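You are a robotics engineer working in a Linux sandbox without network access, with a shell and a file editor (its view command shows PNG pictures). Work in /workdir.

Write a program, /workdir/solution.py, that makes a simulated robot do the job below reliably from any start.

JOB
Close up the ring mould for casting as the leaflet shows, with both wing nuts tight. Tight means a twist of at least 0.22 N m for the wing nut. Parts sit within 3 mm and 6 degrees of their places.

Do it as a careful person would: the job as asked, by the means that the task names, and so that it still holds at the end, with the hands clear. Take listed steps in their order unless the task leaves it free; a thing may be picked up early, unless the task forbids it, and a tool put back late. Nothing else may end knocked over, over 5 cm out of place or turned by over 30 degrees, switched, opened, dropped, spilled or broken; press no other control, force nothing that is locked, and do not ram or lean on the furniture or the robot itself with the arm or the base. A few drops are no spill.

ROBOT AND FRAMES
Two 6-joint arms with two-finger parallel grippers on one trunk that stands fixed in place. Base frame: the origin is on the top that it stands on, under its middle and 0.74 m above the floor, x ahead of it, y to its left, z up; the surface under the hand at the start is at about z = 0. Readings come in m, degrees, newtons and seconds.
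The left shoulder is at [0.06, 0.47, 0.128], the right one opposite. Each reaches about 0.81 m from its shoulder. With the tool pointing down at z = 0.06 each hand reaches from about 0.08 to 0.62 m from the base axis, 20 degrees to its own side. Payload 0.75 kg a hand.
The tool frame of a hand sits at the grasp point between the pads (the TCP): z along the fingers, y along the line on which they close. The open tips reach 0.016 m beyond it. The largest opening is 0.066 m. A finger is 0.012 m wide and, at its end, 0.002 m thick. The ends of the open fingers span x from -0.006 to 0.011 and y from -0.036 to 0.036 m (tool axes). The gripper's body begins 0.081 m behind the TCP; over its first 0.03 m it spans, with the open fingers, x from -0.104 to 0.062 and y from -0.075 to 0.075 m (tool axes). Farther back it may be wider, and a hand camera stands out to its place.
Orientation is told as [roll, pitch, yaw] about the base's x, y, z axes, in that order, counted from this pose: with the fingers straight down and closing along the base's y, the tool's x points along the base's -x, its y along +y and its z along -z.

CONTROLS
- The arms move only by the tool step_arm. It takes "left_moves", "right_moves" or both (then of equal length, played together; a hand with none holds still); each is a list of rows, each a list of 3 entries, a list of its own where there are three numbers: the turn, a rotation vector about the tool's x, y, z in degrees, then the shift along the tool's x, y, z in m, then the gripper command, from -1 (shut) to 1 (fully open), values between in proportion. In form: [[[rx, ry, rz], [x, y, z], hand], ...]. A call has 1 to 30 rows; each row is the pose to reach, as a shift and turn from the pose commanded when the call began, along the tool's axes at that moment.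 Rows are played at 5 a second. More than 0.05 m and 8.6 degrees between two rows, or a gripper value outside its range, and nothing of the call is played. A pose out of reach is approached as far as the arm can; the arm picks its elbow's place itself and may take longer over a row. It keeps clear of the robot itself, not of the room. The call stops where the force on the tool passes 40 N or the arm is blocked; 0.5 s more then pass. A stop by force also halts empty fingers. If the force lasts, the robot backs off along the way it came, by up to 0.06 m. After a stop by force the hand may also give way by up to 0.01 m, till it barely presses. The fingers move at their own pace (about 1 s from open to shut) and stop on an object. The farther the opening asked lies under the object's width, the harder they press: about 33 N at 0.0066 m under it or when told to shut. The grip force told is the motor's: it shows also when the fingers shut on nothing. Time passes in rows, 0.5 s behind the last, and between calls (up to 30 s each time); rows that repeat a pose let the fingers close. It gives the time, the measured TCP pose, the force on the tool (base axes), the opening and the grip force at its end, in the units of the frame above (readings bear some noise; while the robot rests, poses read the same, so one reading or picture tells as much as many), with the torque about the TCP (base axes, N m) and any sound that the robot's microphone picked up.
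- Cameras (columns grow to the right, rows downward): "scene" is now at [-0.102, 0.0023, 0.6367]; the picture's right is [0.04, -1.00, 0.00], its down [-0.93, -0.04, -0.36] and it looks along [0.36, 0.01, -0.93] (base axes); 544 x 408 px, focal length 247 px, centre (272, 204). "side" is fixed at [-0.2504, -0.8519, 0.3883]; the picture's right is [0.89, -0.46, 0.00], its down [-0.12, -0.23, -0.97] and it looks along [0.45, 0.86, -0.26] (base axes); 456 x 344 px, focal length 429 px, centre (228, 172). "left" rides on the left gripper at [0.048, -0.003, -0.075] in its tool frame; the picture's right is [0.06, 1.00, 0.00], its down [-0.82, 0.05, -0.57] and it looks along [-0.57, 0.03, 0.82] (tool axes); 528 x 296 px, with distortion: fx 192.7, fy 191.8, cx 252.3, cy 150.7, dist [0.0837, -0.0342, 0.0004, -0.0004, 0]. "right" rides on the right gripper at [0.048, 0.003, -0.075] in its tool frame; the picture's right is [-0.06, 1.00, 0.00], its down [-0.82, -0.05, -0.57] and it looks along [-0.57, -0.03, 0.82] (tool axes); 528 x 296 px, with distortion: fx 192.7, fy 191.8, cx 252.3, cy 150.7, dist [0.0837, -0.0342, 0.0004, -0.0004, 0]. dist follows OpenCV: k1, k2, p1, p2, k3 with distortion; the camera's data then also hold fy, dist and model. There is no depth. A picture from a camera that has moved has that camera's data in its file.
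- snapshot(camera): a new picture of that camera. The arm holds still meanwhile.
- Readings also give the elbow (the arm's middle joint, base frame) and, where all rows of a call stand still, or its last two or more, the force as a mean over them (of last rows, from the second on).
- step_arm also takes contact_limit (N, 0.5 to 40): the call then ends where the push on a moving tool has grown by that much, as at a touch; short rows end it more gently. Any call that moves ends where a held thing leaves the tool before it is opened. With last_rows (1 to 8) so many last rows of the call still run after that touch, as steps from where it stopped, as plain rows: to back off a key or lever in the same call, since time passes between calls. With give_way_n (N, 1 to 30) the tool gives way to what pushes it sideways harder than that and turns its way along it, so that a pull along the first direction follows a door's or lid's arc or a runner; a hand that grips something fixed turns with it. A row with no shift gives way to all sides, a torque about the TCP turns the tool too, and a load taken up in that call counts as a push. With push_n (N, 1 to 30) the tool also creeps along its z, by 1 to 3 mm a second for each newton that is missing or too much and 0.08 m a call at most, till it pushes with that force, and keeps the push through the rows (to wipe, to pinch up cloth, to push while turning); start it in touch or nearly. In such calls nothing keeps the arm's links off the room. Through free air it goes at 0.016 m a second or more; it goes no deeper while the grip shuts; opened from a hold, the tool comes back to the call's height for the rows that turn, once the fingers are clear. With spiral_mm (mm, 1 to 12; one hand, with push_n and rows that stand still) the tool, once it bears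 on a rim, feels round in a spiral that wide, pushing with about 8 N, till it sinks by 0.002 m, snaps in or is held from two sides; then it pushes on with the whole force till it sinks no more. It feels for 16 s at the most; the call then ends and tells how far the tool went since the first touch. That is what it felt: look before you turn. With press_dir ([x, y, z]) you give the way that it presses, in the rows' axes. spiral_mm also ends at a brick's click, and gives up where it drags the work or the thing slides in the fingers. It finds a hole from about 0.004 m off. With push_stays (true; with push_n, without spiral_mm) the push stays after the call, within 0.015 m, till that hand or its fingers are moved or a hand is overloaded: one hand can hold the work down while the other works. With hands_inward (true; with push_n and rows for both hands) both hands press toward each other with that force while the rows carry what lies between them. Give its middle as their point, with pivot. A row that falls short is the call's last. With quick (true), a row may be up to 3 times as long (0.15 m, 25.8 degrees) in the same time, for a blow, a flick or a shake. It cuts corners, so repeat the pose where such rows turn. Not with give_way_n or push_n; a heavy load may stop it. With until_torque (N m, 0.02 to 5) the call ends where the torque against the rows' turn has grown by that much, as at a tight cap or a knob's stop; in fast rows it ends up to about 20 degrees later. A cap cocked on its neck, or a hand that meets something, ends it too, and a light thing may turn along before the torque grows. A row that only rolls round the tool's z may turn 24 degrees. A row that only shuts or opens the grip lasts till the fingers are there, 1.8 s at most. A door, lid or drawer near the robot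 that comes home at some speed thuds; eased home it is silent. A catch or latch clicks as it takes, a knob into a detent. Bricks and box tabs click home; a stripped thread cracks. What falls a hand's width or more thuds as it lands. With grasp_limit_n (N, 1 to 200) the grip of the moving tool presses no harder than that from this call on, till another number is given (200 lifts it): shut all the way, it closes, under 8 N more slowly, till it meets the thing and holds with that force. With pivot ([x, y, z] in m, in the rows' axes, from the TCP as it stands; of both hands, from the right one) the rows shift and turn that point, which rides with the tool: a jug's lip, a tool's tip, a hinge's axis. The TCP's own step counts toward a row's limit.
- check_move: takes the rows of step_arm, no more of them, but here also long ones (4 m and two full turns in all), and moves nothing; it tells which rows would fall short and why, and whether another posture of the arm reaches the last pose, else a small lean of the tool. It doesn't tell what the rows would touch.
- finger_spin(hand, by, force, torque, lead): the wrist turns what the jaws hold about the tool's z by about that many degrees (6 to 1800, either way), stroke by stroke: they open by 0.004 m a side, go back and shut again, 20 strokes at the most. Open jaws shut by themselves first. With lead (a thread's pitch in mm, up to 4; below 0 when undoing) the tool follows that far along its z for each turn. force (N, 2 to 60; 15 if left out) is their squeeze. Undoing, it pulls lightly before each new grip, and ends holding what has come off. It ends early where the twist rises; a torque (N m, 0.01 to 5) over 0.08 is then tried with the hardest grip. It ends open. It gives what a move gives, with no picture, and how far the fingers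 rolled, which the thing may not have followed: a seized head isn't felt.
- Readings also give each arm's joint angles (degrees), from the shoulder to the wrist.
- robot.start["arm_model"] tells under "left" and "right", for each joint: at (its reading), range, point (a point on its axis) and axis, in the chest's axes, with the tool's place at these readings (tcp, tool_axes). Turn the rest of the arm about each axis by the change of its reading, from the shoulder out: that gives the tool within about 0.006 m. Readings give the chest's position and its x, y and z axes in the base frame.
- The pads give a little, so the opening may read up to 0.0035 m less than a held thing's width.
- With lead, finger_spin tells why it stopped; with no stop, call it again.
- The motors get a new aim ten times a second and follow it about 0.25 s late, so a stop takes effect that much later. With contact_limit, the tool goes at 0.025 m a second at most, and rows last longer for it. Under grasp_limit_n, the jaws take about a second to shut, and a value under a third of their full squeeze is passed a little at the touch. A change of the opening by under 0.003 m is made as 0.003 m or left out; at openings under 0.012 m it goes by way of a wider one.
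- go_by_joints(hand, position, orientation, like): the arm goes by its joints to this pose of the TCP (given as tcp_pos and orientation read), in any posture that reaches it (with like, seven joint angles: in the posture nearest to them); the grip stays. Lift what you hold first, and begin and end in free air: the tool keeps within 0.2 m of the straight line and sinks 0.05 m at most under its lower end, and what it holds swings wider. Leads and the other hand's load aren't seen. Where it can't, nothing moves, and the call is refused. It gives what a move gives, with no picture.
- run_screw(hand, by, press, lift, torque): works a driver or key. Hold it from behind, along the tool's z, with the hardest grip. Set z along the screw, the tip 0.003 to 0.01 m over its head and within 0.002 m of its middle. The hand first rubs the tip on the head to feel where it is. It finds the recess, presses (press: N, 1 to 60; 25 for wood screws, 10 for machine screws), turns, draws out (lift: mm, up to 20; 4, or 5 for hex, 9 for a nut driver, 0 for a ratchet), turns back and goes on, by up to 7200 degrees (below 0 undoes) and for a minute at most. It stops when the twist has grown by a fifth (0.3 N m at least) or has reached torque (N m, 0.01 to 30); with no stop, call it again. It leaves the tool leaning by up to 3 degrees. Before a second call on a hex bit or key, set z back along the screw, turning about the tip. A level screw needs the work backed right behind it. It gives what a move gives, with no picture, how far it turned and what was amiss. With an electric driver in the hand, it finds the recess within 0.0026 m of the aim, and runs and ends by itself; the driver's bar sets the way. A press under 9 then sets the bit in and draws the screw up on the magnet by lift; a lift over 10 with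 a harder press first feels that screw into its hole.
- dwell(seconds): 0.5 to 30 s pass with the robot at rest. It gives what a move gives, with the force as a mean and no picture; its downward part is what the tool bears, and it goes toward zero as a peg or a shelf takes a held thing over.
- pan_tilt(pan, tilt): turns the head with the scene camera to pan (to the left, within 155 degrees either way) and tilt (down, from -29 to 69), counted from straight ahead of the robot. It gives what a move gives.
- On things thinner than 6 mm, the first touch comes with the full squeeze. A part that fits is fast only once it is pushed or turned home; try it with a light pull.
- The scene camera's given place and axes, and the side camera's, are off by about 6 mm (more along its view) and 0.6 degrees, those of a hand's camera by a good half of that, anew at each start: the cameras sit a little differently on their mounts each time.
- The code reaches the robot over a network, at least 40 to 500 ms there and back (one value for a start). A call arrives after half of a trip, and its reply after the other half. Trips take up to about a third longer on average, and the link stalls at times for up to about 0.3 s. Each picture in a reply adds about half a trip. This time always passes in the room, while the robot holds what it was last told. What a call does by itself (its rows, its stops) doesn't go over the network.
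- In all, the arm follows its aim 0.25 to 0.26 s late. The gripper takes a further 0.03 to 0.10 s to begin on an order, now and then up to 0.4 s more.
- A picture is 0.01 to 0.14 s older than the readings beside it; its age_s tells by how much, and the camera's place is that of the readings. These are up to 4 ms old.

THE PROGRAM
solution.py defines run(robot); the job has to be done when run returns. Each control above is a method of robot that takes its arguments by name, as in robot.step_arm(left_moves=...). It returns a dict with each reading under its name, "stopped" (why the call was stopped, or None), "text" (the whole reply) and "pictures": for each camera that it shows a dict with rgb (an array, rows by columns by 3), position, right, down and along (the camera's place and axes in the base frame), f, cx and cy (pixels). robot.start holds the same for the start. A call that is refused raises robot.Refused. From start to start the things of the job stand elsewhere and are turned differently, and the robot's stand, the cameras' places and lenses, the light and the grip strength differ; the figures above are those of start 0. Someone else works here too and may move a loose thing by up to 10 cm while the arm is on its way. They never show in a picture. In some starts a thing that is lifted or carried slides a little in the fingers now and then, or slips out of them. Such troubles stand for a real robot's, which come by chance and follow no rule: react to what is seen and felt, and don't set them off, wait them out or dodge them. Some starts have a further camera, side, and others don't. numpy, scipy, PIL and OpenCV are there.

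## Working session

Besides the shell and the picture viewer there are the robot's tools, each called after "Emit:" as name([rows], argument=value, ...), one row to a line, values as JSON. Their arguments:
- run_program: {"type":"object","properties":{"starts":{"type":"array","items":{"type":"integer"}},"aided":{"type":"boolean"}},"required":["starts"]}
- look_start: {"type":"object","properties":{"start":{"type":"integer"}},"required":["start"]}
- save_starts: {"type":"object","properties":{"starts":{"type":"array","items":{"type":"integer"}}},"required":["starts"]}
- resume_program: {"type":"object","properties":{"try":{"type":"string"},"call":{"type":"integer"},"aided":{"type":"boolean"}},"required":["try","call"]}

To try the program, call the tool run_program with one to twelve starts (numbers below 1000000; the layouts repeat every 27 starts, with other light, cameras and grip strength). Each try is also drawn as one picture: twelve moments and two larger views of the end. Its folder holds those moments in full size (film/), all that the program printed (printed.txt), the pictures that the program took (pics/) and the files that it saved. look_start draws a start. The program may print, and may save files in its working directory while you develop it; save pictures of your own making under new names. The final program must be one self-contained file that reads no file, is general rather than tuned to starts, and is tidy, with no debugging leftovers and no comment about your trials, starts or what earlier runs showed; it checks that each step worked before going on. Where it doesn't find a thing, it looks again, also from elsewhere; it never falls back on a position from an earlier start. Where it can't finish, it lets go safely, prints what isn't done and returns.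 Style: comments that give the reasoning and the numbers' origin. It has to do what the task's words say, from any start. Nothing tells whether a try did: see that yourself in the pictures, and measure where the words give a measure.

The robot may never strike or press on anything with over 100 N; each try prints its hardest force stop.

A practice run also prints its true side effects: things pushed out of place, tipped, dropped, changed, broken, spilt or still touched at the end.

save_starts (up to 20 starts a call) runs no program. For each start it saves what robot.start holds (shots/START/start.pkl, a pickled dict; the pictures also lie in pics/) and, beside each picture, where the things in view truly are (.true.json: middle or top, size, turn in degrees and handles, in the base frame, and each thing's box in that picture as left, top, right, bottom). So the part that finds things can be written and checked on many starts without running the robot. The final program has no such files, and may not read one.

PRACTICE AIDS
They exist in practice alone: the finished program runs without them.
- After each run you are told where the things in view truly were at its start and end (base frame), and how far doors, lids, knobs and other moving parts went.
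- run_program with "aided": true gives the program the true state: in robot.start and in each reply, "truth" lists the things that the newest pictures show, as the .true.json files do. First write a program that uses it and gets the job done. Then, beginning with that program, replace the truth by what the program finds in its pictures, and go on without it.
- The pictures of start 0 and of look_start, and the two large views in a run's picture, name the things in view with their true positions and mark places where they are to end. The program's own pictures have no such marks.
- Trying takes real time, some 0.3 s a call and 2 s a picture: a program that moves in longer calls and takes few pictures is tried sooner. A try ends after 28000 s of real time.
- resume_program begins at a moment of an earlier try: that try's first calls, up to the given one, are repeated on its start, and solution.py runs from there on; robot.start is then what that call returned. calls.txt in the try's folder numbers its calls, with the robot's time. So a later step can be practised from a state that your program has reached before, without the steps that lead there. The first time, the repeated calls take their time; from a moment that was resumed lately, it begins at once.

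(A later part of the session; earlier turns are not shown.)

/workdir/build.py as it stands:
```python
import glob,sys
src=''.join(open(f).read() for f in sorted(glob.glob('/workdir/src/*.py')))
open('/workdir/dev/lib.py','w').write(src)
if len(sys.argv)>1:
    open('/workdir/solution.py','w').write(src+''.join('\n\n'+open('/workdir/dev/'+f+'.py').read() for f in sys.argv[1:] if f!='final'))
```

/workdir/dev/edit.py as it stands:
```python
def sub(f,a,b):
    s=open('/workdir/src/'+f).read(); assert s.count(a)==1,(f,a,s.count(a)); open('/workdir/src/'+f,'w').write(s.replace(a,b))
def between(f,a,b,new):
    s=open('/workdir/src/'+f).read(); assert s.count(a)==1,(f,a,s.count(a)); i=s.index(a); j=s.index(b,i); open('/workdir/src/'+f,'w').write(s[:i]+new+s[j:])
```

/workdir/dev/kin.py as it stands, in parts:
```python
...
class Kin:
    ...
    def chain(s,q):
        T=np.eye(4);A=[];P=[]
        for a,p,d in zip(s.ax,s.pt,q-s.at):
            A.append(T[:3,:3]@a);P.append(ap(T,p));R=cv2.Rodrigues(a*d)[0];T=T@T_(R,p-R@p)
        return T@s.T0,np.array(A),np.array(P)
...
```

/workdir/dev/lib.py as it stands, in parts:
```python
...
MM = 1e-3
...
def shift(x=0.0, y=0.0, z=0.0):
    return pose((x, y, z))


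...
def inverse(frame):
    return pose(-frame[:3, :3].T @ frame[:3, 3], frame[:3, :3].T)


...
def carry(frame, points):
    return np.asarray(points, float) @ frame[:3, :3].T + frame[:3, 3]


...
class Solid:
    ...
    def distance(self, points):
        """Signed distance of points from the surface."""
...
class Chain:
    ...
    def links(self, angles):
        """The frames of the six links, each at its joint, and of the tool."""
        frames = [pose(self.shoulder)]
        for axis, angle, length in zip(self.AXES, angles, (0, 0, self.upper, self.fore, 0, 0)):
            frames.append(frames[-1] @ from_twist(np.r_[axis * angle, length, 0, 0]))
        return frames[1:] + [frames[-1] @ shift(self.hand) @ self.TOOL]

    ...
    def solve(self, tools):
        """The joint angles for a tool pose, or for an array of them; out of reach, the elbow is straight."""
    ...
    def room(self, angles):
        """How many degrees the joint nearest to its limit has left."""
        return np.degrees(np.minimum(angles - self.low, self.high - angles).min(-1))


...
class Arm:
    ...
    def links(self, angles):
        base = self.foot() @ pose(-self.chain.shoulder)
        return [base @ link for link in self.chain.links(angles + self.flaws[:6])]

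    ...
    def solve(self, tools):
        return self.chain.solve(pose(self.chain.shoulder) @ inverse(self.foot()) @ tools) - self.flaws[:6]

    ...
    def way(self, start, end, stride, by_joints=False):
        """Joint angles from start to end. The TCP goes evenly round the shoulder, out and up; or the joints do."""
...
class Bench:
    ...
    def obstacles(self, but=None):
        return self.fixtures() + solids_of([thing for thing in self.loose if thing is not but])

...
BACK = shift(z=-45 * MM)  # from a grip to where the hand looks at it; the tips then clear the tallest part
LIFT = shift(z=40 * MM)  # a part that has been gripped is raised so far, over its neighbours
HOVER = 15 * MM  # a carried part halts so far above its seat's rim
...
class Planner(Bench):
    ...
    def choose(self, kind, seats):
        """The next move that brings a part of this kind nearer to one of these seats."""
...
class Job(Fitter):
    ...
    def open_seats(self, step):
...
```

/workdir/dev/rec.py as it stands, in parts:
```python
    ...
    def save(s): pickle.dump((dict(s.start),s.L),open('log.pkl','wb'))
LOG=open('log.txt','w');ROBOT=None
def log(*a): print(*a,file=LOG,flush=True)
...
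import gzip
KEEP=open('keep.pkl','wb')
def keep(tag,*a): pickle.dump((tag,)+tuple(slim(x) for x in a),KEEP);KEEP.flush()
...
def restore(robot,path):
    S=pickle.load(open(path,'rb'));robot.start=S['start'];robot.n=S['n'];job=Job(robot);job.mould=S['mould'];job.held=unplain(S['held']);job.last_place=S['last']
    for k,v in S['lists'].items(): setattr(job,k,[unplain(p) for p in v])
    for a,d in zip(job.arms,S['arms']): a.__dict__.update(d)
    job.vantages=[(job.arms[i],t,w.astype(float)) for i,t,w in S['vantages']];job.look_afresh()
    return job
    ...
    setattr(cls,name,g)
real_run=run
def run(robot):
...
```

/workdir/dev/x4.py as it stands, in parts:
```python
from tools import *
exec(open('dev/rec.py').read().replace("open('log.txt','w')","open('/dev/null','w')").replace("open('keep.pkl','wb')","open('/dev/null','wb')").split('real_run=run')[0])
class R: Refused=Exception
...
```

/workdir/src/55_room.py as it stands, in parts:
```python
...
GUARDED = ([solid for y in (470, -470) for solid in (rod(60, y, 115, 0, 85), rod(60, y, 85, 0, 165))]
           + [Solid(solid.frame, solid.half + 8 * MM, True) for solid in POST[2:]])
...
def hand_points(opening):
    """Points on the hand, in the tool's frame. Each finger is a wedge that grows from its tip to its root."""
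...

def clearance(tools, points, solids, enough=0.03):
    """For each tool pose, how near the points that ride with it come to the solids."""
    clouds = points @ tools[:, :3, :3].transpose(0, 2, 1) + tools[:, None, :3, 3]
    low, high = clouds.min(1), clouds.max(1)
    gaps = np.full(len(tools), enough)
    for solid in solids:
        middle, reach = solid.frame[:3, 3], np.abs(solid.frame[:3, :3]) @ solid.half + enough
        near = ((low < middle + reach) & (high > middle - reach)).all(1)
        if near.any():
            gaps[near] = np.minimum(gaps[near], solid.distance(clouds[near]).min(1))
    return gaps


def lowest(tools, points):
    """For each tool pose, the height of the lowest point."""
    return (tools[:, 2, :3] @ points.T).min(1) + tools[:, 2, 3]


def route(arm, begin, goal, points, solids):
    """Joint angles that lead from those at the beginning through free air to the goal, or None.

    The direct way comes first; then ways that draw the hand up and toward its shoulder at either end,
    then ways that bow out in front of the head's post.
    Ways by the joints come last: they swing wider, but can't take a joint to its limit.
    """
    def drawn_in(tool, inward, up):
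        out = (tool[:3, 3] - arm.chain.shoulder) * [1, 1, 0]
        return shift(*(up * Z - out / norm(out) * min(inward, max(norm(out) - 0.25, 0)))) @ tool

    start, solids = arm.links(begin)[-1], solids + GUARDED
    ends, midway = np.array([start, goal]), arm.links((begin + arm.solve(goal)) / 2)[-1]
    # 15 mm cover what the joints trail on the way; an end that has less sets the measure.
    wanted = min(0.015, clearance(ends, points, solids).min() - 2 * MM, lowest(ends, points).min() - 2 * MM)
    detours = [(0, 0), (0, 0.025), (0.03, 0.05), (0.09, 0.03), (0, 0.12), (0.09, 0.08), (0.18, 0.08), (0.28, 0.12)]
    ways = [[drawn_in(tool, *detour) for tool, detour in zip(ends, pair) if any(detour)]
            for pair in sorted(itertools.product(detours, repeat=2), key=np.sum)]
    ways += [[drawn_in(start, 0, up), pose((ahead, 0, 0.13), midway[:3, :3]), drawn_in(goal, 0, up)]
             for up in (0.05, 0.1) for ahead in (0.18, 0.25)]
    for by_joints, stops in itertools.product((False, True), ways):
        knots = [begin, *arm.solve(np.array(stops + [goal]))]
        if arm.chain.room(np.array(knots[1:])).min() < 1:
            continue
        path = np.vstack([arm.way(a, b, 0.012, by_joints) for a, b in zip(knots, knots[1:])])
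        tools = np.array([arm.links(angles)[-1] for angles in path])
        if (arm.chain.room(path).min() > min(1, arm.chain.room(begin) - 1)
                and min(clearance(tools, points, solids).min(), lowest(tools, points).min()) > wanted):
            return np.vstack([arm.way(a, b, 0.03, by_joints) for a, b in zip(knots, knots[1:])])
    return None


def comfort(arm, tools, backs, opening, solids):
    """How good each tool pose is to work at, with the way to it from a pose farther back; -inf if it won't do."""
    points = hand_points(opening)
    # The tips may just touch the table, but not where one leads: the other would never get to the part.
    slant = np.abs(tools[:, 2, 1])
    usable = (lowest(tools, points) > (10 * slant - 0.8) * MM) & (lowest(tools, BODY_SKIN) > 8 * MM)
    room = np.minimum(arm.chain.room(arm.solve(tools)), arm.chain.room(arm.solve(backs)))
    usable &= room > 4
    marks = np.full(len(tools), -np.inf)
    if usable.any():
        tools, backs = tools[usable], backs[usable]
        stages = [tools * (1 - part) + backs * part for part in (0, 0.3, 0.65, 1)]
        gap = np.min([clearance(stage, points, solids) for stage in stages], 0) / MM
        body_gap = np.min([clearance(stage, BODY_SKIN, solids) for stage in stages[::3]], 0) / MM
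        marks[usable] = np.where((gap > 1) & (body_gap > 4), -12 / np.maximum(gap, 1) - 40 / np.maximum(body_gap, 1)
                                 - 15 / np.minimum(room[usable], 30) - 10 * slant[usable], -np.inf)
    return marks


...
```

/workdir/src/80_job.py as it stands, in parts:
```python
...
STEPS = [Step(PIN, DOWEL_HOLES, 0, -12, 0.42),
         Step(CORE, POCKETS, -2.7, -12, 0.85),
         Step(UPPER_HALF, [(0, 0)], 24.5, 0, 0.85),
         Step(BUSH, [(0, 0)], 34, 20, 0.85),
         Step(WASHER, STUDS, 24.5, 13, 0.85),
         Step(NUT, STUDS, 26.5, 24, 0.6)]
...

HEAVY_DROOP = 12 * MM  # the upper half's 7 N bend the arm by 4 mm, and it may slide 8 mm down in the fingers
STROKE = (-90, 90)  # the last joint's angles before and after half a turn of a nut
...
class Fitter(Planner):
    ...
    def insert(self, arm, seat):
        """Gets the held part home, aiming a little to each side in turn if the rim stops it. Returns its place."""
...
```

```bash
cd /workdir; cp -r src src_bak_048; python3 - <<'E'
import sys;sys.path.insert(0,'dev')
from edit import *
between('55_room.py','def clearance(','def lowest(','''def gaps_to(tools, points, solids, enough=0.03):
    """For each solid and each tool pose, how near the points that ride with the tool come to the solid."""
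    clouds = points @ tools[:, :3, :3].transpose(0, 2, 1) + tools[:, None, :3, 3]
    low, high = clouds.min(1), clouds.max(1)
    gaps = np.full((len(solids), len(tools)), enough)
    for row, solid in zip(gaps, solids):
        middle, reach = solid.frame[:3, 3], np.abs(solid.frame[:3, :3]) @ solid.half + enough
        near = ((low < middle + reach) & (high > middle - reach)).all(1)
        if near.any():
            row[near] = solid.distance(clouds[near]).min(1)
    return gaps


def clearance(tools, points, solids, enough=0.03):
    """For each tool pose, the least of those gaps."""
    return gaps_to(tools, points, solids, enough).min(0, initial=enough)


''')
sub('55_room.py','''    start, solids = arm.links(begin)[-1], solids + GUARDED
''','''    def least_gaps(tools):
        return np.r_[gaps_to(tools, points, solids + GUARDED).min(1), lowest(tools, points).min()]

    start = arm.links(begin)[-1]
''')
sub('55_room.py','''    # 15 mm cover what the joints trail on the way; an end that has less sets the measure.
    wanted = min(0.015, clearance(ends, points, solids).min() - 2 * MM, lowest(ends, points).min() - 2 * MM)
''','''    # 15 mm cover what the joints trail on the way; only what an end lies nearer to may be passed nearer.
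    wanted, tight_ways = np.minimum(0.015, least_gaps(ends) - 2 * MM), []
''')
between('55_room.py','''        tools = np.array([arm.links(angles)[-1] for angles in path])
        if (arm''','def comfort(','''        gaps = least_gaps(np.array([arm.links(angles)[-1] for angles in path]))
        if arm.chain.room(path).min() > min(1, arm.chain.room(begin) - 1) and gaps.min() > wanted.min():
            path = np.vstack([arm.way(a, b, 0.03, by_joints) for a, b in zip(knots, knots[1:])])
            if (gaps > wanted).all():
                return path
            tight_ways.append(((wanted - gaps).max(), path))
    # Failing that, the way that falls least short, of those that are nowhere tighter than their ends.
    return min(tight_ways, key=lambda way: way[0])[1] if tight_ways else None


''')
sub('80_job.py',"# the upper half's 7 N bend the arm by 4 mm, and it may slide 8 mm down in the fingers","# the upper half's 7 N bend the arm by 5 mm, and it may slide as far again in the fingers")
E
python3 build.py; sed -n 38,105p src/55_room.py
cat > dev/x5.py <<'E'
from tools import *
import time,multiprocessing as mp
exec(open('dev/rec.py').read().replace("open('log.txt','w')","open('/dev/null','w')").replace("open('keep.pkl','wb')","open('/dev/null','wb')").split('real_run=run')[0])
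old=open('src_bak_048/55_room.py').read();old=old[old.index('def route('):old.index('def comfort(')].replace('def route(','def old_route(');exec(old)
class R: Refused=Exception
def one(f):
    out=[]
    try:
        job=restore(R(),f)
        step=next((s for s in STEPS if job.open_seats(s)),None)
        if not step: return out
        plan=job.choose(step.kind,job.open_seats(step))
    except Exception as e: return out
    arm,tool,thing=plan.arm,plan.grip.tool,plan.thing
    grip=thing.frame@plan.like@tool
    pts=np.vstack([hand_points(plan.grip.width),carry(inverse(tool),thing.kind.skin)])
    for tag,a0,goal,p,sol in (('to',arm.angles,grip@BACK,hand_points(plan.opening),job.obstacles()),('carry',arm.solve(LIFT@grip),shift(z=plan.seat.depth+HOVER)@plan.seat.frame@tool,pts,job.obstacles(thing))):
        r=[]
        for fn in (old_route,route):
            t=time.process_time();path=fn(arm,a0,goal,p,sol);t=time.process_time()-t
            if path is None: r+=[np.nan]*4;continue
            P=np.vstack([a0,path]);P=np.vstack([a+(b-a)*u for a,b in zip(P,P[1:]) for u in (0,.5)]+[P[-1]])
            T=np.array([arm.links(a)[-1] for a in P]);G=gaps_to(T,p,sol)
            want=np.minimum(0.015,G[:,[0,-1]].min(1)-0.002)
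            r+=[(want-G.min(1)).max()*1e3,G.min()*1e3,(T[:,2,3].max()-T[[0,-1],2,3].max())*1e3,t]
        out.append((f,thing.kind.name,tag,*r))
    return out
F=sorted(glob.glob('runs/03[7-9]*/cp/*.pkl')+glob.glob('runs/04[0-6]*/cp/*.pkl'));print(len(F))
with mp.Pool(os.cpu_count()) as P: O=[o for x in P.map(one,F,1) for o in x]
pickle.dump(O,open('dev/x5.pkl','wb'))
A=np.array([o[3:] for o in O]);print(len(A),'none',np.isnan(A[:,0]).sum(),np.isnan(A[:,4]).sum())
print('short>3mm old/new',(A[:,0]>3).sum(),(A[:,4]>3).sum(),'time',np.nanmean(A[:,3]),np.nanmean(A[:,7]),np.nanmax(A[:,7]))
for o in O:
    if o[3]>3 or o[7]>2 or abs(o[5]-o[9])>5: print(o[:3],np.round(o[3:],1))
E
nproc; OMP_NUM_THREADS=1 timeout 560 python3 dev/x5.py
```

```text
    return np.vstack([*both_fingers(np.array(points), opening), BODY_SKIN])


def gaps_to(tools, points, solids, enough=0.03):
    """For each solid and each tool pose, how near the points that ride with the tool come to the solid."""
    clouds = points @ tools[:, :3, :3].transpose(0, 2, 1) + tools[:, None, :3, 3]
    low, high = clouds.min(1), clouds.max(1)
    gaps = np.full((len(solids), len(tools)), enough)
    for row, solid in zip(gaps, solids):
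        middle, reach = solid.frame[:3, 3], np.abs(solid.frame[:3, :3]) @ solid.half + enough
        near = ((low < middle + reach) & (high > middle - reach)).all(1)
        if near.any():
            row[near] = solid.distance(clouds[near]).min(1)
    return gaps


def clearance(tools, points, solids, enough=0.03):
    """For each tool pose, the least of those gaps."""
    return gaps_to(tools, points, solids, enough).min(0, initial=enough)


def lowest(tools, points):
    """For each tool pose, the height of the lowest point."""
    return (tools[:, 2, :3] @ points.T).min(1) + tools[:, 2, 3]


def route(arm, begin, goal, points, solids):
    """Joint angles that lead from those at the beginning through free air to the goal, or None.

    The direct way comes first; then ways that draw the hand up and toward its shoulder at either end,
    then ways that bow out in front of the head's post.
    Ways by the joints come last: they swing wider, but can't take a joint to its limit.
    """
    def drawn_in(tool, inward, up):
        out = (tool[:3, 3] - arm.chain.shoulder) * [1, 1, 0]
        return shift(*(up * Z - out / norm(out) * min(inward, max(norm(out) - 0.25, 0)))) @ tool

    def least_gaps(tools):
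        return np.r_[gaps_to(tools, points, solids + GUARDED).min(1), lowest(tools, points).min()]

    start = arm.links(begin)[-1]
    ends, midway = np.array([start, goal]), arm.links((begin + arm.solve(goal)) / 2)[-1]
    # 15 mm cover what the joints trail on the way; only what an end lies nearer to may be passed nearer.
    wanted, tight_ways = np.minimum(0.015, least_gaps(ends) - 2 * MM), []
    detours = [(0, 0), (0, 0.025), (0.03, 0.05), (0.09, 0.03), (0, 0.12), (0.09, 0.08), (0.18, 0.08), (0.28, 0.12)]
    ways = [[drawn_in(tool, *detour) for tool, detour in zip(ends, pair) if any(detour)]
            for pair in sorted(itertools.product(detours, repeat=2), key=np.sum)]
    ways += [[drawn_in(start, 0, up), pose((ahead, 0, 0.13), midway[:3, :3]), drawn_in(goal, 0, up)]
             for up in (0.05, 0.1) for ahead in (0.18, 0.25)]
    for by_joints, stops in itertools.product((False, True), ways):
        knots = [begin, *arm.solve(np.array(stops + [goal]))]
        if arm.chain.room(np.array(knots[1:])).min() < 1:
            continue
        path = np.vstack([arm.way(a, b, 0.012, by_joints) for a, b in zip(knots, knots[1:])])
        gaps = least_gaps(np.array([arm.links(angles)[-1] for angles in path]))
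        if arm.chain.room(path).min() > min(1, arm.chain.room(begin) - 1) and gaps.min() > wanted.min():
            path = np.vstack([arm.way(a, b, 0.03, by_joints) for a, b in zip(knots, knots[1:])])
            if (gaps > wanted).all():
                return path
            tight_ways.append(((wanted - gaps).max(), path))
    # Failing that, the way that falls least short, of those that are nowhere tighter than their ends.
    return min(tight_ways, key=lambda way: way[0])[1] if tight_ways else None


def comfort(arm, tools, backs, opening, solids):
    """How good each tool pose is to work at, with the way to it from a pose farther back; -inf if it won't do."""
    points = hand_points(opening)
    # The tips may just touch the table, but not where one leads: the other would never get to the part.
2
585
```

```bash
cd /workdir; python3 - <<'E'
s=open('dev/x5.py').read()
s=s.replace("with mp.Pool(os.cpu_count()) as P: O=[o for x in P.map(one,F,1) for o in x]","""np.random.default_rng(0).shuffle(F);O=[];t0=time.time()
with mp.Pool(2) as P:
    for x in P.imap_unordered(one,F,1):
        O+=x
        if time.time()-t0>240: break""")
open('dev/x5.py','w').write(s)
E
OMP_NUM_THREADS=1 OPENBLAS_NUM_THREADS=1 timeout 400 python3 dev/x5.py
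```

```text
585
176 none 0 0
short>3mm old/new 0 0 time 0.2796410217670457 0.29948282513068153 8.071206622000005
('runs/041_start1070/cp/379.pkl', 'wing nut', 'carry') [ 0.2 14.8 55.   2.7 -3.2 18.2 95.   2.9]
('runs/039_start1049/cp/125.pkl', 'slot core', 'carry') [ 0.9 14.1 25.1  0.1  0.  15.  46.3  0.1]
('runs/039_start1046/cp/91.pkl', 'slot core', 'carry') [ 0.8 14.2 25.   0.1 -2.  15.8 46.3  0.1]
('runs/041_start1073/cp/399.pkl', 'wing nut', 'carry') [  1.8  13.2  50.    0.4  -1.2  16.2 120.    0.6]
```

```bash
cd /workdir; python3 dev/x4.py | cut -c1-100; python3 build.py final; awk 'length>120' solution.py; python3 -m pyflakes solution.py 2>&1 | head; python3 -c "import solution"; cp solution.py keep/final_v2.py; cp -r src src_bak_049; wc -l solution.py; grep -n -i -E "open\(|pickle|truth|debug|trial run|start [0-9]" solution.py | head
```

```text
047 [(8, 'snapshot', 0), (9, 'step_arm', 8), (10, 'step_arm', 14), (11, 'go_by_joints', 0), (12, 'st
start [ 225.51 -354.03   37.67]
end [230.64 -15.8   63.4 ] [4.7, -22.4, 2.6]
goal [197.85   2.45  63.55]
[ 251.45 -291.52   48.31] coarse 28.4 fine 28.4
[ 253.73 -282.87   49.51] coarse 28.2 fine 28.2
[ 262.47 -192.11   62.7 ] coarse 23.3 fine 23.3
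[ 261.91 -182.66   64.  ] coarse 18.1 fine 18.1
[ 261.03 -172.92   65.21] coarse 16.7 fine 16.7
[ 259.98 -163.29   66.61] coarse 18.6 fine 18.0
[ 258.61 -153.69   67.91] coarse 19.3 fine 19.2
[ 256.88 -143.81   69.12] coarse 20.6 fine 20.4
[ 255.01 -134.05   70.52] coarse 22.0 fine 21.9
[ 252.81 -124.35   71.81] coarse 23.2 fine 23.2
[ 250.22 -114.41   73.03] coarse 24.7 fine 24.4
[ 247.51 -104.57   74.42] coarse 25.9 fine 25.8
[244.48 -94.83  75.71] coarse 28.2 fine 27.1
[241.   -84.9   76.92] coarse 29.1 fine 28.4
[197.9    2.62  72.02] coarse 24.6 fine 23.5
048 [(8, 'snapshot', 0), (9, 'step_arm', 8), (10, 'step_arm', 16), (11, 'go_by_joints', 0), (12, 'st
start [ 225.77 -353.08   37.52]
end [193.08   1.98  70.42] [0.0, 0.0, -2.3]
goal [197.85   2.45  75.55]
python3.13: No module named pyflakes
2158 solution.py
```

Emit:
run_program(starts=[5400,5401,5402,5403,5404,5407])

```text
start 5400: the program ran to its end; ended at 981 s after 570 calls; force stops 0; side effects: none; picture: runs/049_start5400/film.png
truly, at the start (base frame, m): dowel pin middle [0.086, 0.254, 0.016], turned -64.0 degrees; dowel pin middle [-0.013, 0.266, 0.016], turned 22.0 degrees; slot core middle [0.145, 0.204, 0.015], turned -128.0 degrees; slot core middle [0.304, 0.269, 0.015], turned 22.0 degrees; slot core middle [-0.036, 0.091, 0.015], turned -155.0 degrees; slot core middle [0.259, 0.079, 0.015], turned -152.0 degrees; upper mould half middle [0.268, -0.31, 0.017], turned -97.0 degrees; pouring bush middle [0.015, 0.159, 0.02], turned 144.0 degrees; thick washer middle [0.272, 0.017, 0.003], turned -21.0 degrees; thick washer middle [0.234, 0.14, 0.003], turned -63.0 degrees; wing nut middle [0.01, -0.197, 0.011], turned -24.0 degrees; wing nut middle [0.044,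 -0.07, 0.011], turned 178.0 degrees; mould leaflet middle [0.461, 0.044, 0.133], turned -87.0 degrees; aluminium ingot middle [0.451, 0.395, 0.016], turned 3.0 degrees; dowel holder middle [0.206, 0.32, 0.008], turned -90.0 degrees; aluminium ingot middle [0.446, 0.47, 0.016], turned -2.0 degrees
truly, at the end (base frame, m): dowel pin middle [0.183, 0.129, 0.028], turned -124.0 degrees; dowel pin middle [0.109, -0.029, 0.028], turned 7.0 degrees; slot core middle [0.118, 0.085, 0.027], turned -90.0 degrees; slot core middle [0.174, 0.015, 0.027], turned 90.0 degrees; slot core middle [0.118, 0.015, 0.027], turned 90.0 degrees; slot core middle [0.174, 0.085, 0.027], turned -90.0 degrees; upper mould half middle [0.146, 0.05, 0.041], turned 90.0 degrees; pouring bush middle [0.146, 0.05, 0.064], turned 144.0 degrees; thick washer middle [0.145, -0.029, 0.038], turned -21.0 degrees; thick washer middle [0.146, 0.13, 0.038], turned 117.0 degrees; wing nut middle [0.146, -0.029, 0.052], turned 155.0 degrees; wing nut middle [0.146, 0.129, 0.052], turned -180.0 degrees; raw d-ring middle [0.253, -0.625, 0.027], turned -90.0 degrees; raw rectangle ring middle [0.21, -0.625, 0.025], turned -90.0 degrees; raw slider middle [0.167, -0.625, 0.026], turned -90.0 degrees; dowel holder middle [0.206, 0.32, 0.008], turned -90.0 degrees
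The mould is closed and both wing nuts are tight.

start 5401: the program ran to its end; ended at 1091 s after 637 calls; force stops 0; side effects: none; picture: runs/049_start5401/film.png
truly, at the start (base frame, m): dowel pin middle [0.11, 0.278, 0.016], turned 149.0 degrees; slot core middle [0.336, 0.17, 0.015], turned -22.0 degrees; slot core middle [0.152, 0.241, 0.015], turned 127.0 degrees; slot core middle [0.065, 0.24, 0.015], turned -68.0 degrees; slot core middle [0.089, 0.178, 0.015], turned 112.0 degrees; upper mould half middle [0.261, -0.293, 0.017], turned 41.0 degrees; pouring bush middle [0.333, 0.277, 0.02], turned 166.0 degrees; thick washer middle [0.046, -0.122, 0.003], turned -30.0 degrees; thick washer middle [0.039, 0.074, 0.003], turned -135.0 degrees; wing nut middle [0.1, 0.001, 0.011], turned 96.0 degrees; wing nut middle [0.211, -0.149, 0.011], turned -166.0 degrees; raw d-ring middle [0.303, -0.675, 0.027], turned -90.0 degrees; raw rectangle ring middle [0.26, -0.675, 0.025], turned -90.0 degrees; dowel holder middle [0.256, 0.27, 0.008], turned -90.0 degrees; raw slider middle [0.217, -0.675, 0.026], turned -90.0 degrees; casting holder middle [0.196, -0.675, 0.008], turned -90.0 degrees
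truly, at the end (base frame, m): dowel pin middle [0.159, -0.079, 0.028], turned -32.0 degrees; dowel pin middle [0.233, 0.079, 0.028], turned 80.0 degrees; slot core middle [0.224, -0.035, 0.027], turned 90.0 degrees; slot core middle [0.168, 0.035, 0.027], turned 90.0 degrees; slot core middle [0.168, -0.035, 0.027], turned -90.0 degrees; slot core middle [0.224, 0.035, 0.027], turned 90.0 degrees; upper mould half middle [0.195, 0.0, 0.041], turned 90.0 degrees; pouring bush middle [0.196, 0.0, 0.064], turned 168.0 degrees; thick washer middle [0.196, -0.079, 0.038], turned 15.0 degrees; thick washer middle [0.196, 0.08, 0.038], turned 29.0 degrees; wing nut middle [0.196, 0.079, 0.052], turned -171.0 degrees; wing nut middle [0.196, -0.079, 0.052], turned -36.0 degrees; raw rectangle ring middle [0.26, -0.675, 0.025], turned -90.0 degrees; raw d-ring middle [0.303, -0.675, 0.027], turned -90.0 degrees; raw slider middle [0.217, -0.675, 0.026], turned -90.0 degrees; dowel holder middle [0.256, 0.27, 0.008], turned -90.0 degrees
The mould is closed and both wing nuts are tight.

start 5402: the program ran to its end; ended at 2307 s after 1215 calls; force stops 0; side effects: none; picture: runs/049_start5402/film.png
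truly, at the start (base frame, m): dowel pin middle [0.112, 0.204, 0.016], turned -133.0 degrees; dowel pin middle [0.158, 0.263, 0.016], turned -56.0 degrees; slot core middle [0.217, 0.179, 0.015], turned -98.0 degrees; slot core middle [0.296, 0.125, 0.015], turned 173.0 degrees; slot core middle [0.012, 0.139, 0.015], turned -147.0 degrees; slot core middle [0.284, 0.476, 0.015], turned 114.0 degrees; upper mould half middle [0.229, -0.277, 0.017], turned -72.0 degrees; pouring bush middle [0.282, 0.399, 0.02], turned -144.0 degrees; thick washer middle [-0.038, 0.262, 0.003], turned 29.0 degrees; thick washer middle [0.107, -0.143, 0.003], turned 105.0 degrees; wing nut middle [0.209, -0.096, 0.011], turned -54.0 degrees; wing nut middle [0.058, -0.317, 0.011], turned 34.0 degrees; mould leaflet middle [0.46, 0.122, 0.133], turned -86.0 degrees; dowel holder middle [0.206, 0.32, 0.008], turned -90.0 degrees; aluminium ingot middle [0.451, 0.395, 0.016], turned 3.0 degrees
truly, at the end (base frame, m): dowel pin middle [0.183, 0.129, 0.028], turned -59.0 degrees; dowel pin middle [0.109, -0.029, 0.028], turned -41.0 degrees; slot core middle [0.118, 0.015, 0.027], turned -90.0 degrees; slot core middle [0.149, 0.082, 0.032], turned -90.0 degrees; slot core middle [0.174, 0.015, 0.027], turned 90.0 degrees; slot core middle [0.114, 0.086, 0.031], turned -90.0 degrees; upper mould half middle [0.229, -0.277, 0.017], turned -72.0 degrees; pouring bush middle [0.282, 0.399, 0.02], turned -144.0 degrees; thick washer middle [-0.038, 0.262, 0.003], turned 29.0 degrees; thick washer middle [0.107, -0.143, 0.003], turned 105.0 degrees; wing nut middle [0.209, -0.096, 0.011], turned -54.0 degrees; wing nut middle [0.058, -0.317, 0.011], turned 34.0 degrees; raw d-ring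 middle [0.253, -0.625, 0.027], turned -90.0 degrees; raw rectangle ring middle [0.21, -0.625, 0.025], turned -90.0 degrees; dowel holder middle [0.206, 0.32, 0.008], turned -90.0 degrees; raw slider middle [0.167, -0.625, 0.026], turned -90.0 degrees
Stopped: the slot core doesn't show in its seat.
Not done: 1 x upper half not fitted, 1 x slot core not fitted, 1 x pouring bush not fitted, 2 x wing nut not fitted, 2 x washer not fitted, 2 x wing nut not tight.

start 5403: the program ran to its end; ended at 1132 s after 565 calls; force stops 0; side effects: none; picture: runs/049_start5403/film.png
truly, at the start (base frame, m): dowel pin middle [0.097, 0.29, 0.016], turned -171.0 degrees; slot core middle [0.333, 0.033, 0.015], turned -98.0 degrees; slot core middle [0.125, -0.07, 0.015], turned 105.0 degrees; slot core middle [0.24, 0.43, 0.015], turned 126.0 degrees; slot core middle [0.311, 0.11, 0.015], turned 75.0 degrees; upper mould half middle [0.238, -0.261, 0.017], turned 24.0 degrees; pouring bush middle [0.345, 0.28, 0.02], turned -13.0 degrees; thick washer middle [0.065, -0.089, 0.003], turned 71.0 degrees; thick washer middle [0.01, -0.328, 0.003], turned 77.0 degrees; wing nut middle [0.089, -0.23, 0.011], turned 16.0 degrees; wing nut middle [0.294, -0.02, 0.011], turned -158.0 degrees; aluminium ingot middle [0.496, 0.42, 0.016], turned -2.0 degrees; aluminium ingot middle [0.501, 0.345, 0.016], turned 3.0 degrees; dowel holder middle [0.256, 0.27, 0.008], turned -90.0 degrees; raw d-ring middle [0.303, -0.675, 0.027], turned -90.0 degrees; raw rectangle ring middle [0.26, -0.675, 0.025], turned -90.0 degrees
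truly, at the end (base frame, m): dowel pin middle [0.159, -0.079, 0.028], turned 77.0 degrees; dowel pin middle [0.233, 0.079, 0.028], turned -73.0 degrees; slot core middle [0.224, 0.035, 0.027], turned -90.0 degrees; slot core middle [0.224, -0.035, 0.027], turned 90.0 degrees; slot core middle [0.168, 0.035, 0.027], turned 90.0 degrees; slot core middle [0.168, -0.035, 0.027], turned 90.0 degrees; upper mould half middle [0.196, 0.0, 0.041], turned 90.0 degrees; pouring bush middle [0.196, 0.001, 0.064], turned 166.0 degrees; thick washer middle [0.195, -0.079, 0.038], turned 85.0 degrees; thick washer middle [0.196, 0.08, 0.038], turned 137.0 degrees; wing nut middle [0.196, -0.079, 0.052], turned -31.0 degrees; wing nut middle [0.196, 0.079, 0.052], turned -167.0 degrees; raw rectangle ring middle [0.26, -0.675, 0.025], turned -90.0 degrees; raw d-ring middle [0.303, -0.675, 0.027], turned -90.0 degrees; raw slider middle [0.217, -0.675, 0.026], turned -90.0 degrees; dowel holder middle [0.256, 0.27, 0.008], turned -90.0 degrees
The mould is closed and both wing nuts are tight.

start 5404: the program ran to its end; ended at 1016 s after 608 calls; force stops 0; side effects: none; picture: runs/049_start5404/film.png
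truly, at the start (base frame, m): dowel pin middle [0.232, 0.015, 0.016], turned 140.0 degrees; dowel pin middle [0.302, 0.312, 0.016], turned 30.0 degrees; slot core middle [-0.037, 0.126, 0.015], turned -153.0 degrees; slot core middle [0.133, 0.136, 0.015], turned 39.0 degrees; slot core middle [0.036, 0.309, 0.015], turned 158.0 degrees; slot core middle [0.215, 0.106, 0.015], turned -14.0 degrees; upper mould half middle [0.244, -0.332, 0.017], turned -69.0 degrees; pouring bush middle [0.246, 0.135, 0.016], turned 12.0 degrees; thick washer middle [0.23, 0.051, 0.003], turned -95.0 degrees; thick washer middle [0.049, -0.062, 0.003], turned 104.0 degrees; wing nut middle [-0.001, -0.148, 0.011], turned -176.0 degrees; wing nut middle [0.003, -0.318, 0.011], turned -2.0 degrees; mould leaflet middle [0.45, 0.018, 0.133], turned -89.0 degrees; dowel holder middle [0.224, 0.259, 0.008], turned -84.0 degrees; aluminium ingot middle [0.451, 0.295, 0.016], turned 3.0 degrees; aluminium ingot middle [0.446, 0.37, 0.016], turned -2.0 degrees
truly, at the end (base frame, m): dowel pin middle [0.109, -0.129, 0.028], turned 6.0 degrees; dowel pin middle [0.183, 0.029, 0.028], turned -151.0 degrees; slot core middle [0.118, -0.085, 0.027], turned -90.0 degrees; slot core middle [0.174, -0.015, 0.027], turned 90.0 degrees; slot core middle [0.118, -0.015, 0.027], turned -90.0 degrees; slot core middle [0.174, -0.085, 0.027], turned 90.0 degrees; upper mould half middle [0.146, -0.051, 0.041], turned -90.0 degrees; pouring bush middle [0.146, -0.051, 0.064], turned -100.0 degrees; thick washer middle [0.146, 0.028, 0.038], turned -110.0 degrees; thick washer middle [0.147, -0.129, 0.038], turned -152.0 degrees; wing nut middle [0.146, -0.129, 0.052], turned 156.0 degrees; wing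 nut middle [0.146, 0.029, 0.052], turned 158.0 degrees; aluminium ingot middle [0.446, 0.37, 0.016], turned -2.0 degrees; dowel holder middle [0.224, 0.259, 0.008], turned -84.0 degrees; raw d-ring middle [0.253, -0.725, 0.027], turned -90.0 degrees; raw rectangle ring middle [0.21, -0.725, 0.025], turned -90.0 degrees
The mould is closed and both wing nuts are tight.

start 5407: the program ran to its end; ended at 1244 s after 692 calls; force stops 0; side effects: none; picture: runs/049_start5407/film.png
truly, at the start (base frame, m): dowel pin middle [0.069, -0.026, 0.005], turned -89.0 degrees; slot core middle [0.246, 0.021, 0.015], turned 167.0 degrees; slot core middle [0.244, -0.036, 0.015], turned -153.0 degrees; slot core middle [0.137, 0.324, 0.015], turned 109.0 degrees; slot core middle [0.068, 0.244, 0.015], turned 30.0 degrees; upper mould half middle [0.223, -0.269, 0.017], turned 109.0 degrees; pouring bush middle [0.266, 0.174, 0.021], turned -103.0 degrees; thick washer middle [0.115, 0.099, 0.003], turned -121.0 degrees; thick washer middle [0.306, 0.042, 0.003], turned 172.0 degrees; wing nut middle [-0.016, -0.168, 0.011], turned -74.0 degrees; wing nut middle [0.013, -0.24, 0.011], turned 108.0 degrees; mould leaflet middle [0.465, -0.085, 0.133], turned -94.0 degrees; dowel holder middle [0.218, 0.217, 0.008], turned -79.0 degrees; aluminium ingot middle [0.451, 0.295, 0.016], turned 3.0 degrees; aluminium ingot middle [0.446, 0.37, 0.016], turned -2.0 degrees
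truly, at the end (base frame, m): dowel pin middle [0.109, -0.129, 0.028], turned -158.0 degrees; dowel pin middle [0.183, 0.029, 0.028], turned 0.0 degrees; slot core middle [0.118, -0.085, 0.027], turned 90.0 degrees; slot core middle [0.174, -0.085, 0.027], turned 90.0 degrees; slot core middle [0.118, -0.015, 0.027], turned 90.0 degrees; slot core middle [0.174, -0.015, 0.027], turned 90.0 degrees; upper mould half middle [0.146, -0.05, 0.041], turned 90.0 degrees; pouring bush middle [0.146, -0.05, 0.064], turned -115.0 degrees; thick washer middle [0.146, -0.129, 0.038], turned 134.0 degrees; thick washer middle [0.146, 0.029, 0.038], turned 126.0 degrees; wing nut middle [0.146, -0.129, 0.052], turned -26.0 degrees; wing nut middle [0.146, 0.029, 0.051], turned -23.0 degrees; aluminium ingot middle [0.446, 0.37, 0.016], turned -2.0 degrees; raw d-ring middle [0.253, -0.725, 0.027], turned -90.0 degrees; raw rectangle ring middle [0.21, -0.725, 0.025], turned -90.0 degrees; dowel holder middle [0.218, 0.217, 0.008], turned -79.0 degrees
The mould is closed and both wing nuts are tight.
```

```bash
cd /workdir; ls runs/049_start5402 runs/049_start5402/pics | head -80; cat runs/049_start5402/printed.txt; awk '{print $4}' runs/049_start5402/calls.txt | sort | uniq -c
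```

```text
runs/049_start5402:
calls.txt
film
film.png
pics
printed.txt
solution.py

runs/049_start5402/pics:
000_left.json
000_left.png
000_right.json
000_right.png
000_scene.json
000_scene.png
000_side.json
000_side.png
010_scene.json
010_scene.png
013_right.json
013_right.png
015_right.json
015_right.png
018_right.json
018_right.png
022_right.json
022_right.png
026_left.json
026_left.png
029_left.json
029_left.png
031_left.json
031_left.png
036_left.json
036_left.png
040_left.json
040_left.png
047_right.json
047_right.png
051_right.json
051_right.png
058_left.json
058_left.png
062_right.json
062_right.png
067_left.json
067_left.png
071_left.json
071_left.png
079_left.json
079_left.png
083_left.json
083_left.png
099_left.json
099_left.png
1011_left.json
1011_left.png
1014_left.json
1014_left.png
1021_left.json
1021_left.png
1025_left.json
1025_left.png
1038_left.json
1038_left.png
103_left.json
103_left.png
1041_left.json
1041_left.png
1044_left.json
1044_left.png
1047_left.json
1047_left.png
1049_left.json
1049_left.png
1054_right.json
1054_right.png
1058_left.json
1058_left.png
105_left.json
Stopped: the slot core doesn't show in its seat.
Not done: 1 x upper half not fitted, 1 x slot core not fitted, 1 x pouring bush not fitted, 2 x wing nut not fitted, 2 x washer not fitted, 2 x wing nut not tight.
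     68 go_by_joints
      1 pan_tilt
    173 snapshot
    973 step_arm
```

View /workdir/runs/049_start5402/film.png

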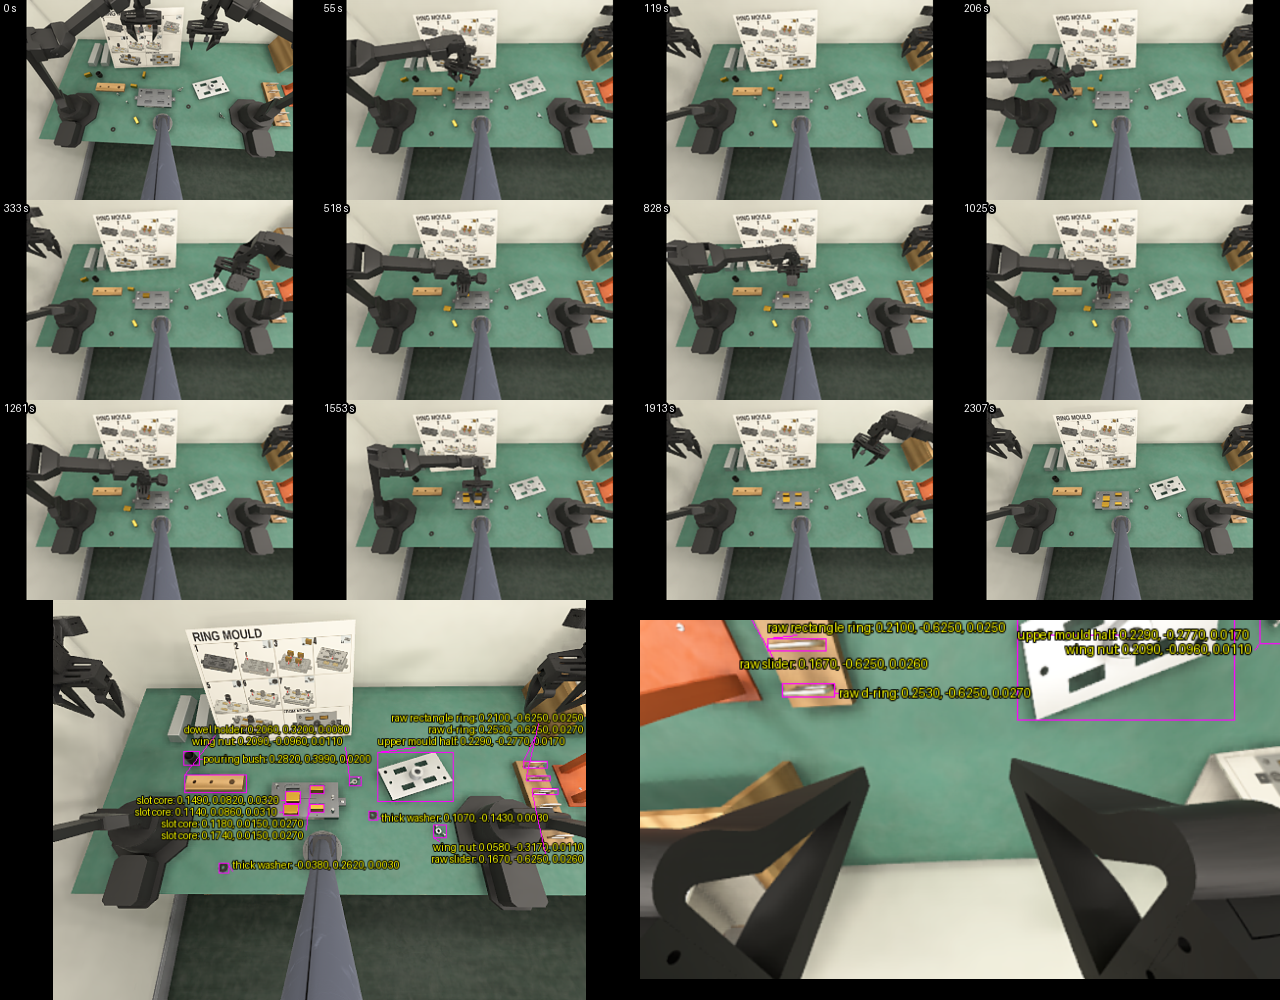

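```bash
cd /workdir; cat > dev/x6.py <<'E'
import glob,cv2,numpy as np,sys,os
d=sys.argv[1];lo,hi=int(sys.argv[2]),int(sys.argv[3])
F=sorted(((int(os.path.basename(f).split('_')[0]),f) for f in glob.glob(d+'/pics/*.png') if 'scene' not in f and 'side' not in f))
F=[x for x in F if lo<=x[0]<=hi];print([x[0] for x in F])
ims=[]
for n,f in F:
    im=cv2.imread(f)[20:230,130:390];im=(255*(im/255.)**0.8).astype(np.uint8);cv2.putText(im,os.path.basename(f)[:-4],(3,14),0,0.5,(0,255,255),1);ims.append(im)
while len(ims)%7: ims.append(ims[0]*0)
cv2.imwrite(sys.argv[4],np.vstack([np.hstack(ims[i:i+7]) for i in range(0,len(ims),7)]))
E
python3 dev/x6.py runs/049_start5402 130 480 v/x6a.png; python3 dev/x6.py runs/049_start5402 481 900 v/x6b.png
```

```text
[136, 140, 148, 154, 157, 159, 161, 163, 169, 174, 181, 183, 187, 190, 192, 196, 199, 203, 206, 213, 220, 228, 230, 232, 240, 243, 260, 277, 295, 311, 328, 348, 363, 370, 373, 390, 406, 423, 440, 457, 478]
[488, 495, 499, 515, 533, 549, 566, 582, 602, 612, 619, 622, 639, 655, 671, 688, 703, 720, 735, 742, 745, 761, 779, 795, 813, 830, 850, 861, 868, 871, 879, 890, 898]
```

View /workdir/v/x6a.png

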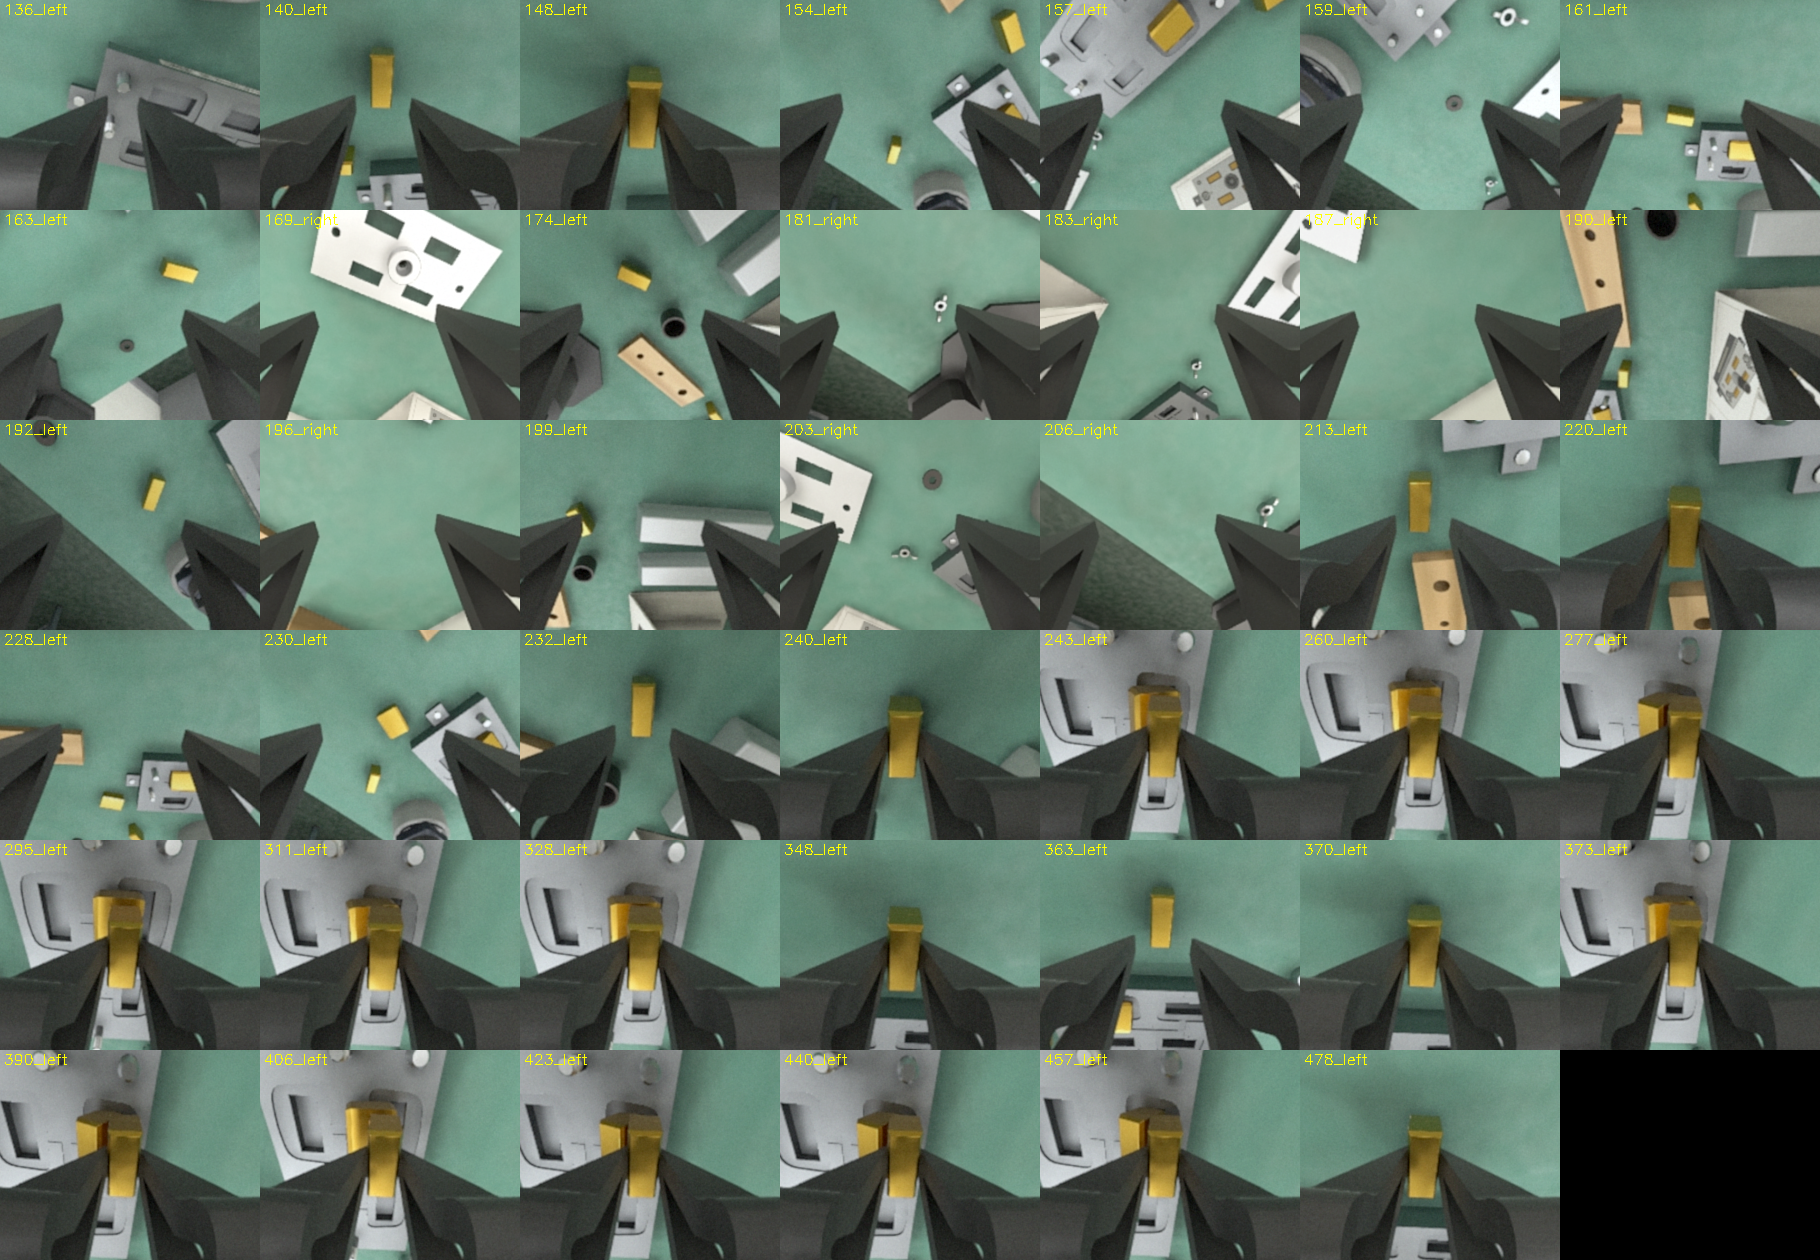

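```bash
cd /workdir; python3 dev/x6.py runs/049_start5402 850 1300 v/x6c.png; sed -n '146,156p;218,228p' runs/049_start5402/calls.txt
```

```text
[850, 861, 868, 871, 879, 890, 898, 906, 914, 925, 939, 946, 949, 958, 972, 984, 987, 994, 998, 1011, 1014, 1021, 1025, 1038, 1041, 1044, 1047, 1049, 1054, 1058, 1065, 1068, 1073, 1078, 1081, 1085, 1087, 1093, 1097, 1100, 1102, 1109, 1115, 1118, 1122, 1125, 1129, 1134, 1141, 1147, 1152, 1155, 1158, 1161, 1164, 1167, 1171, 1175, 1180, 1187, 1192, 1194, 1196, 1198, 1200, 1206, 1209, 1213, 1218, 1221, 1227, 1232, 1235, 1239, 1243, 1246, 1251, 1258, 1262, 1275, 1278, 1281]
146 325.4 s step_arm
147 329.4 s step_arm
148 333.4 s step_arm
149 337.3 s step_arm
150 337.4 s snapshot
151 341.9 s step_arm
152 342.1 s snapshot
153 347.8 s step_arm
154 351.5 s step_arm
155 351.7 s snapshot
156 356.4 s step_arm
218 492.1 s step_arm
219 493.8 s step_arm
220 494.9 s step_arm
221 497.0 s step_arm
222 497.2 s snapshot
223 499.0 s step_arm
224 500.7 s step_arm
225 502.4 s step_arm
226 503.4 s go_by_joints
227 505.2 s step_arm
228 506.8 s step_arm
```

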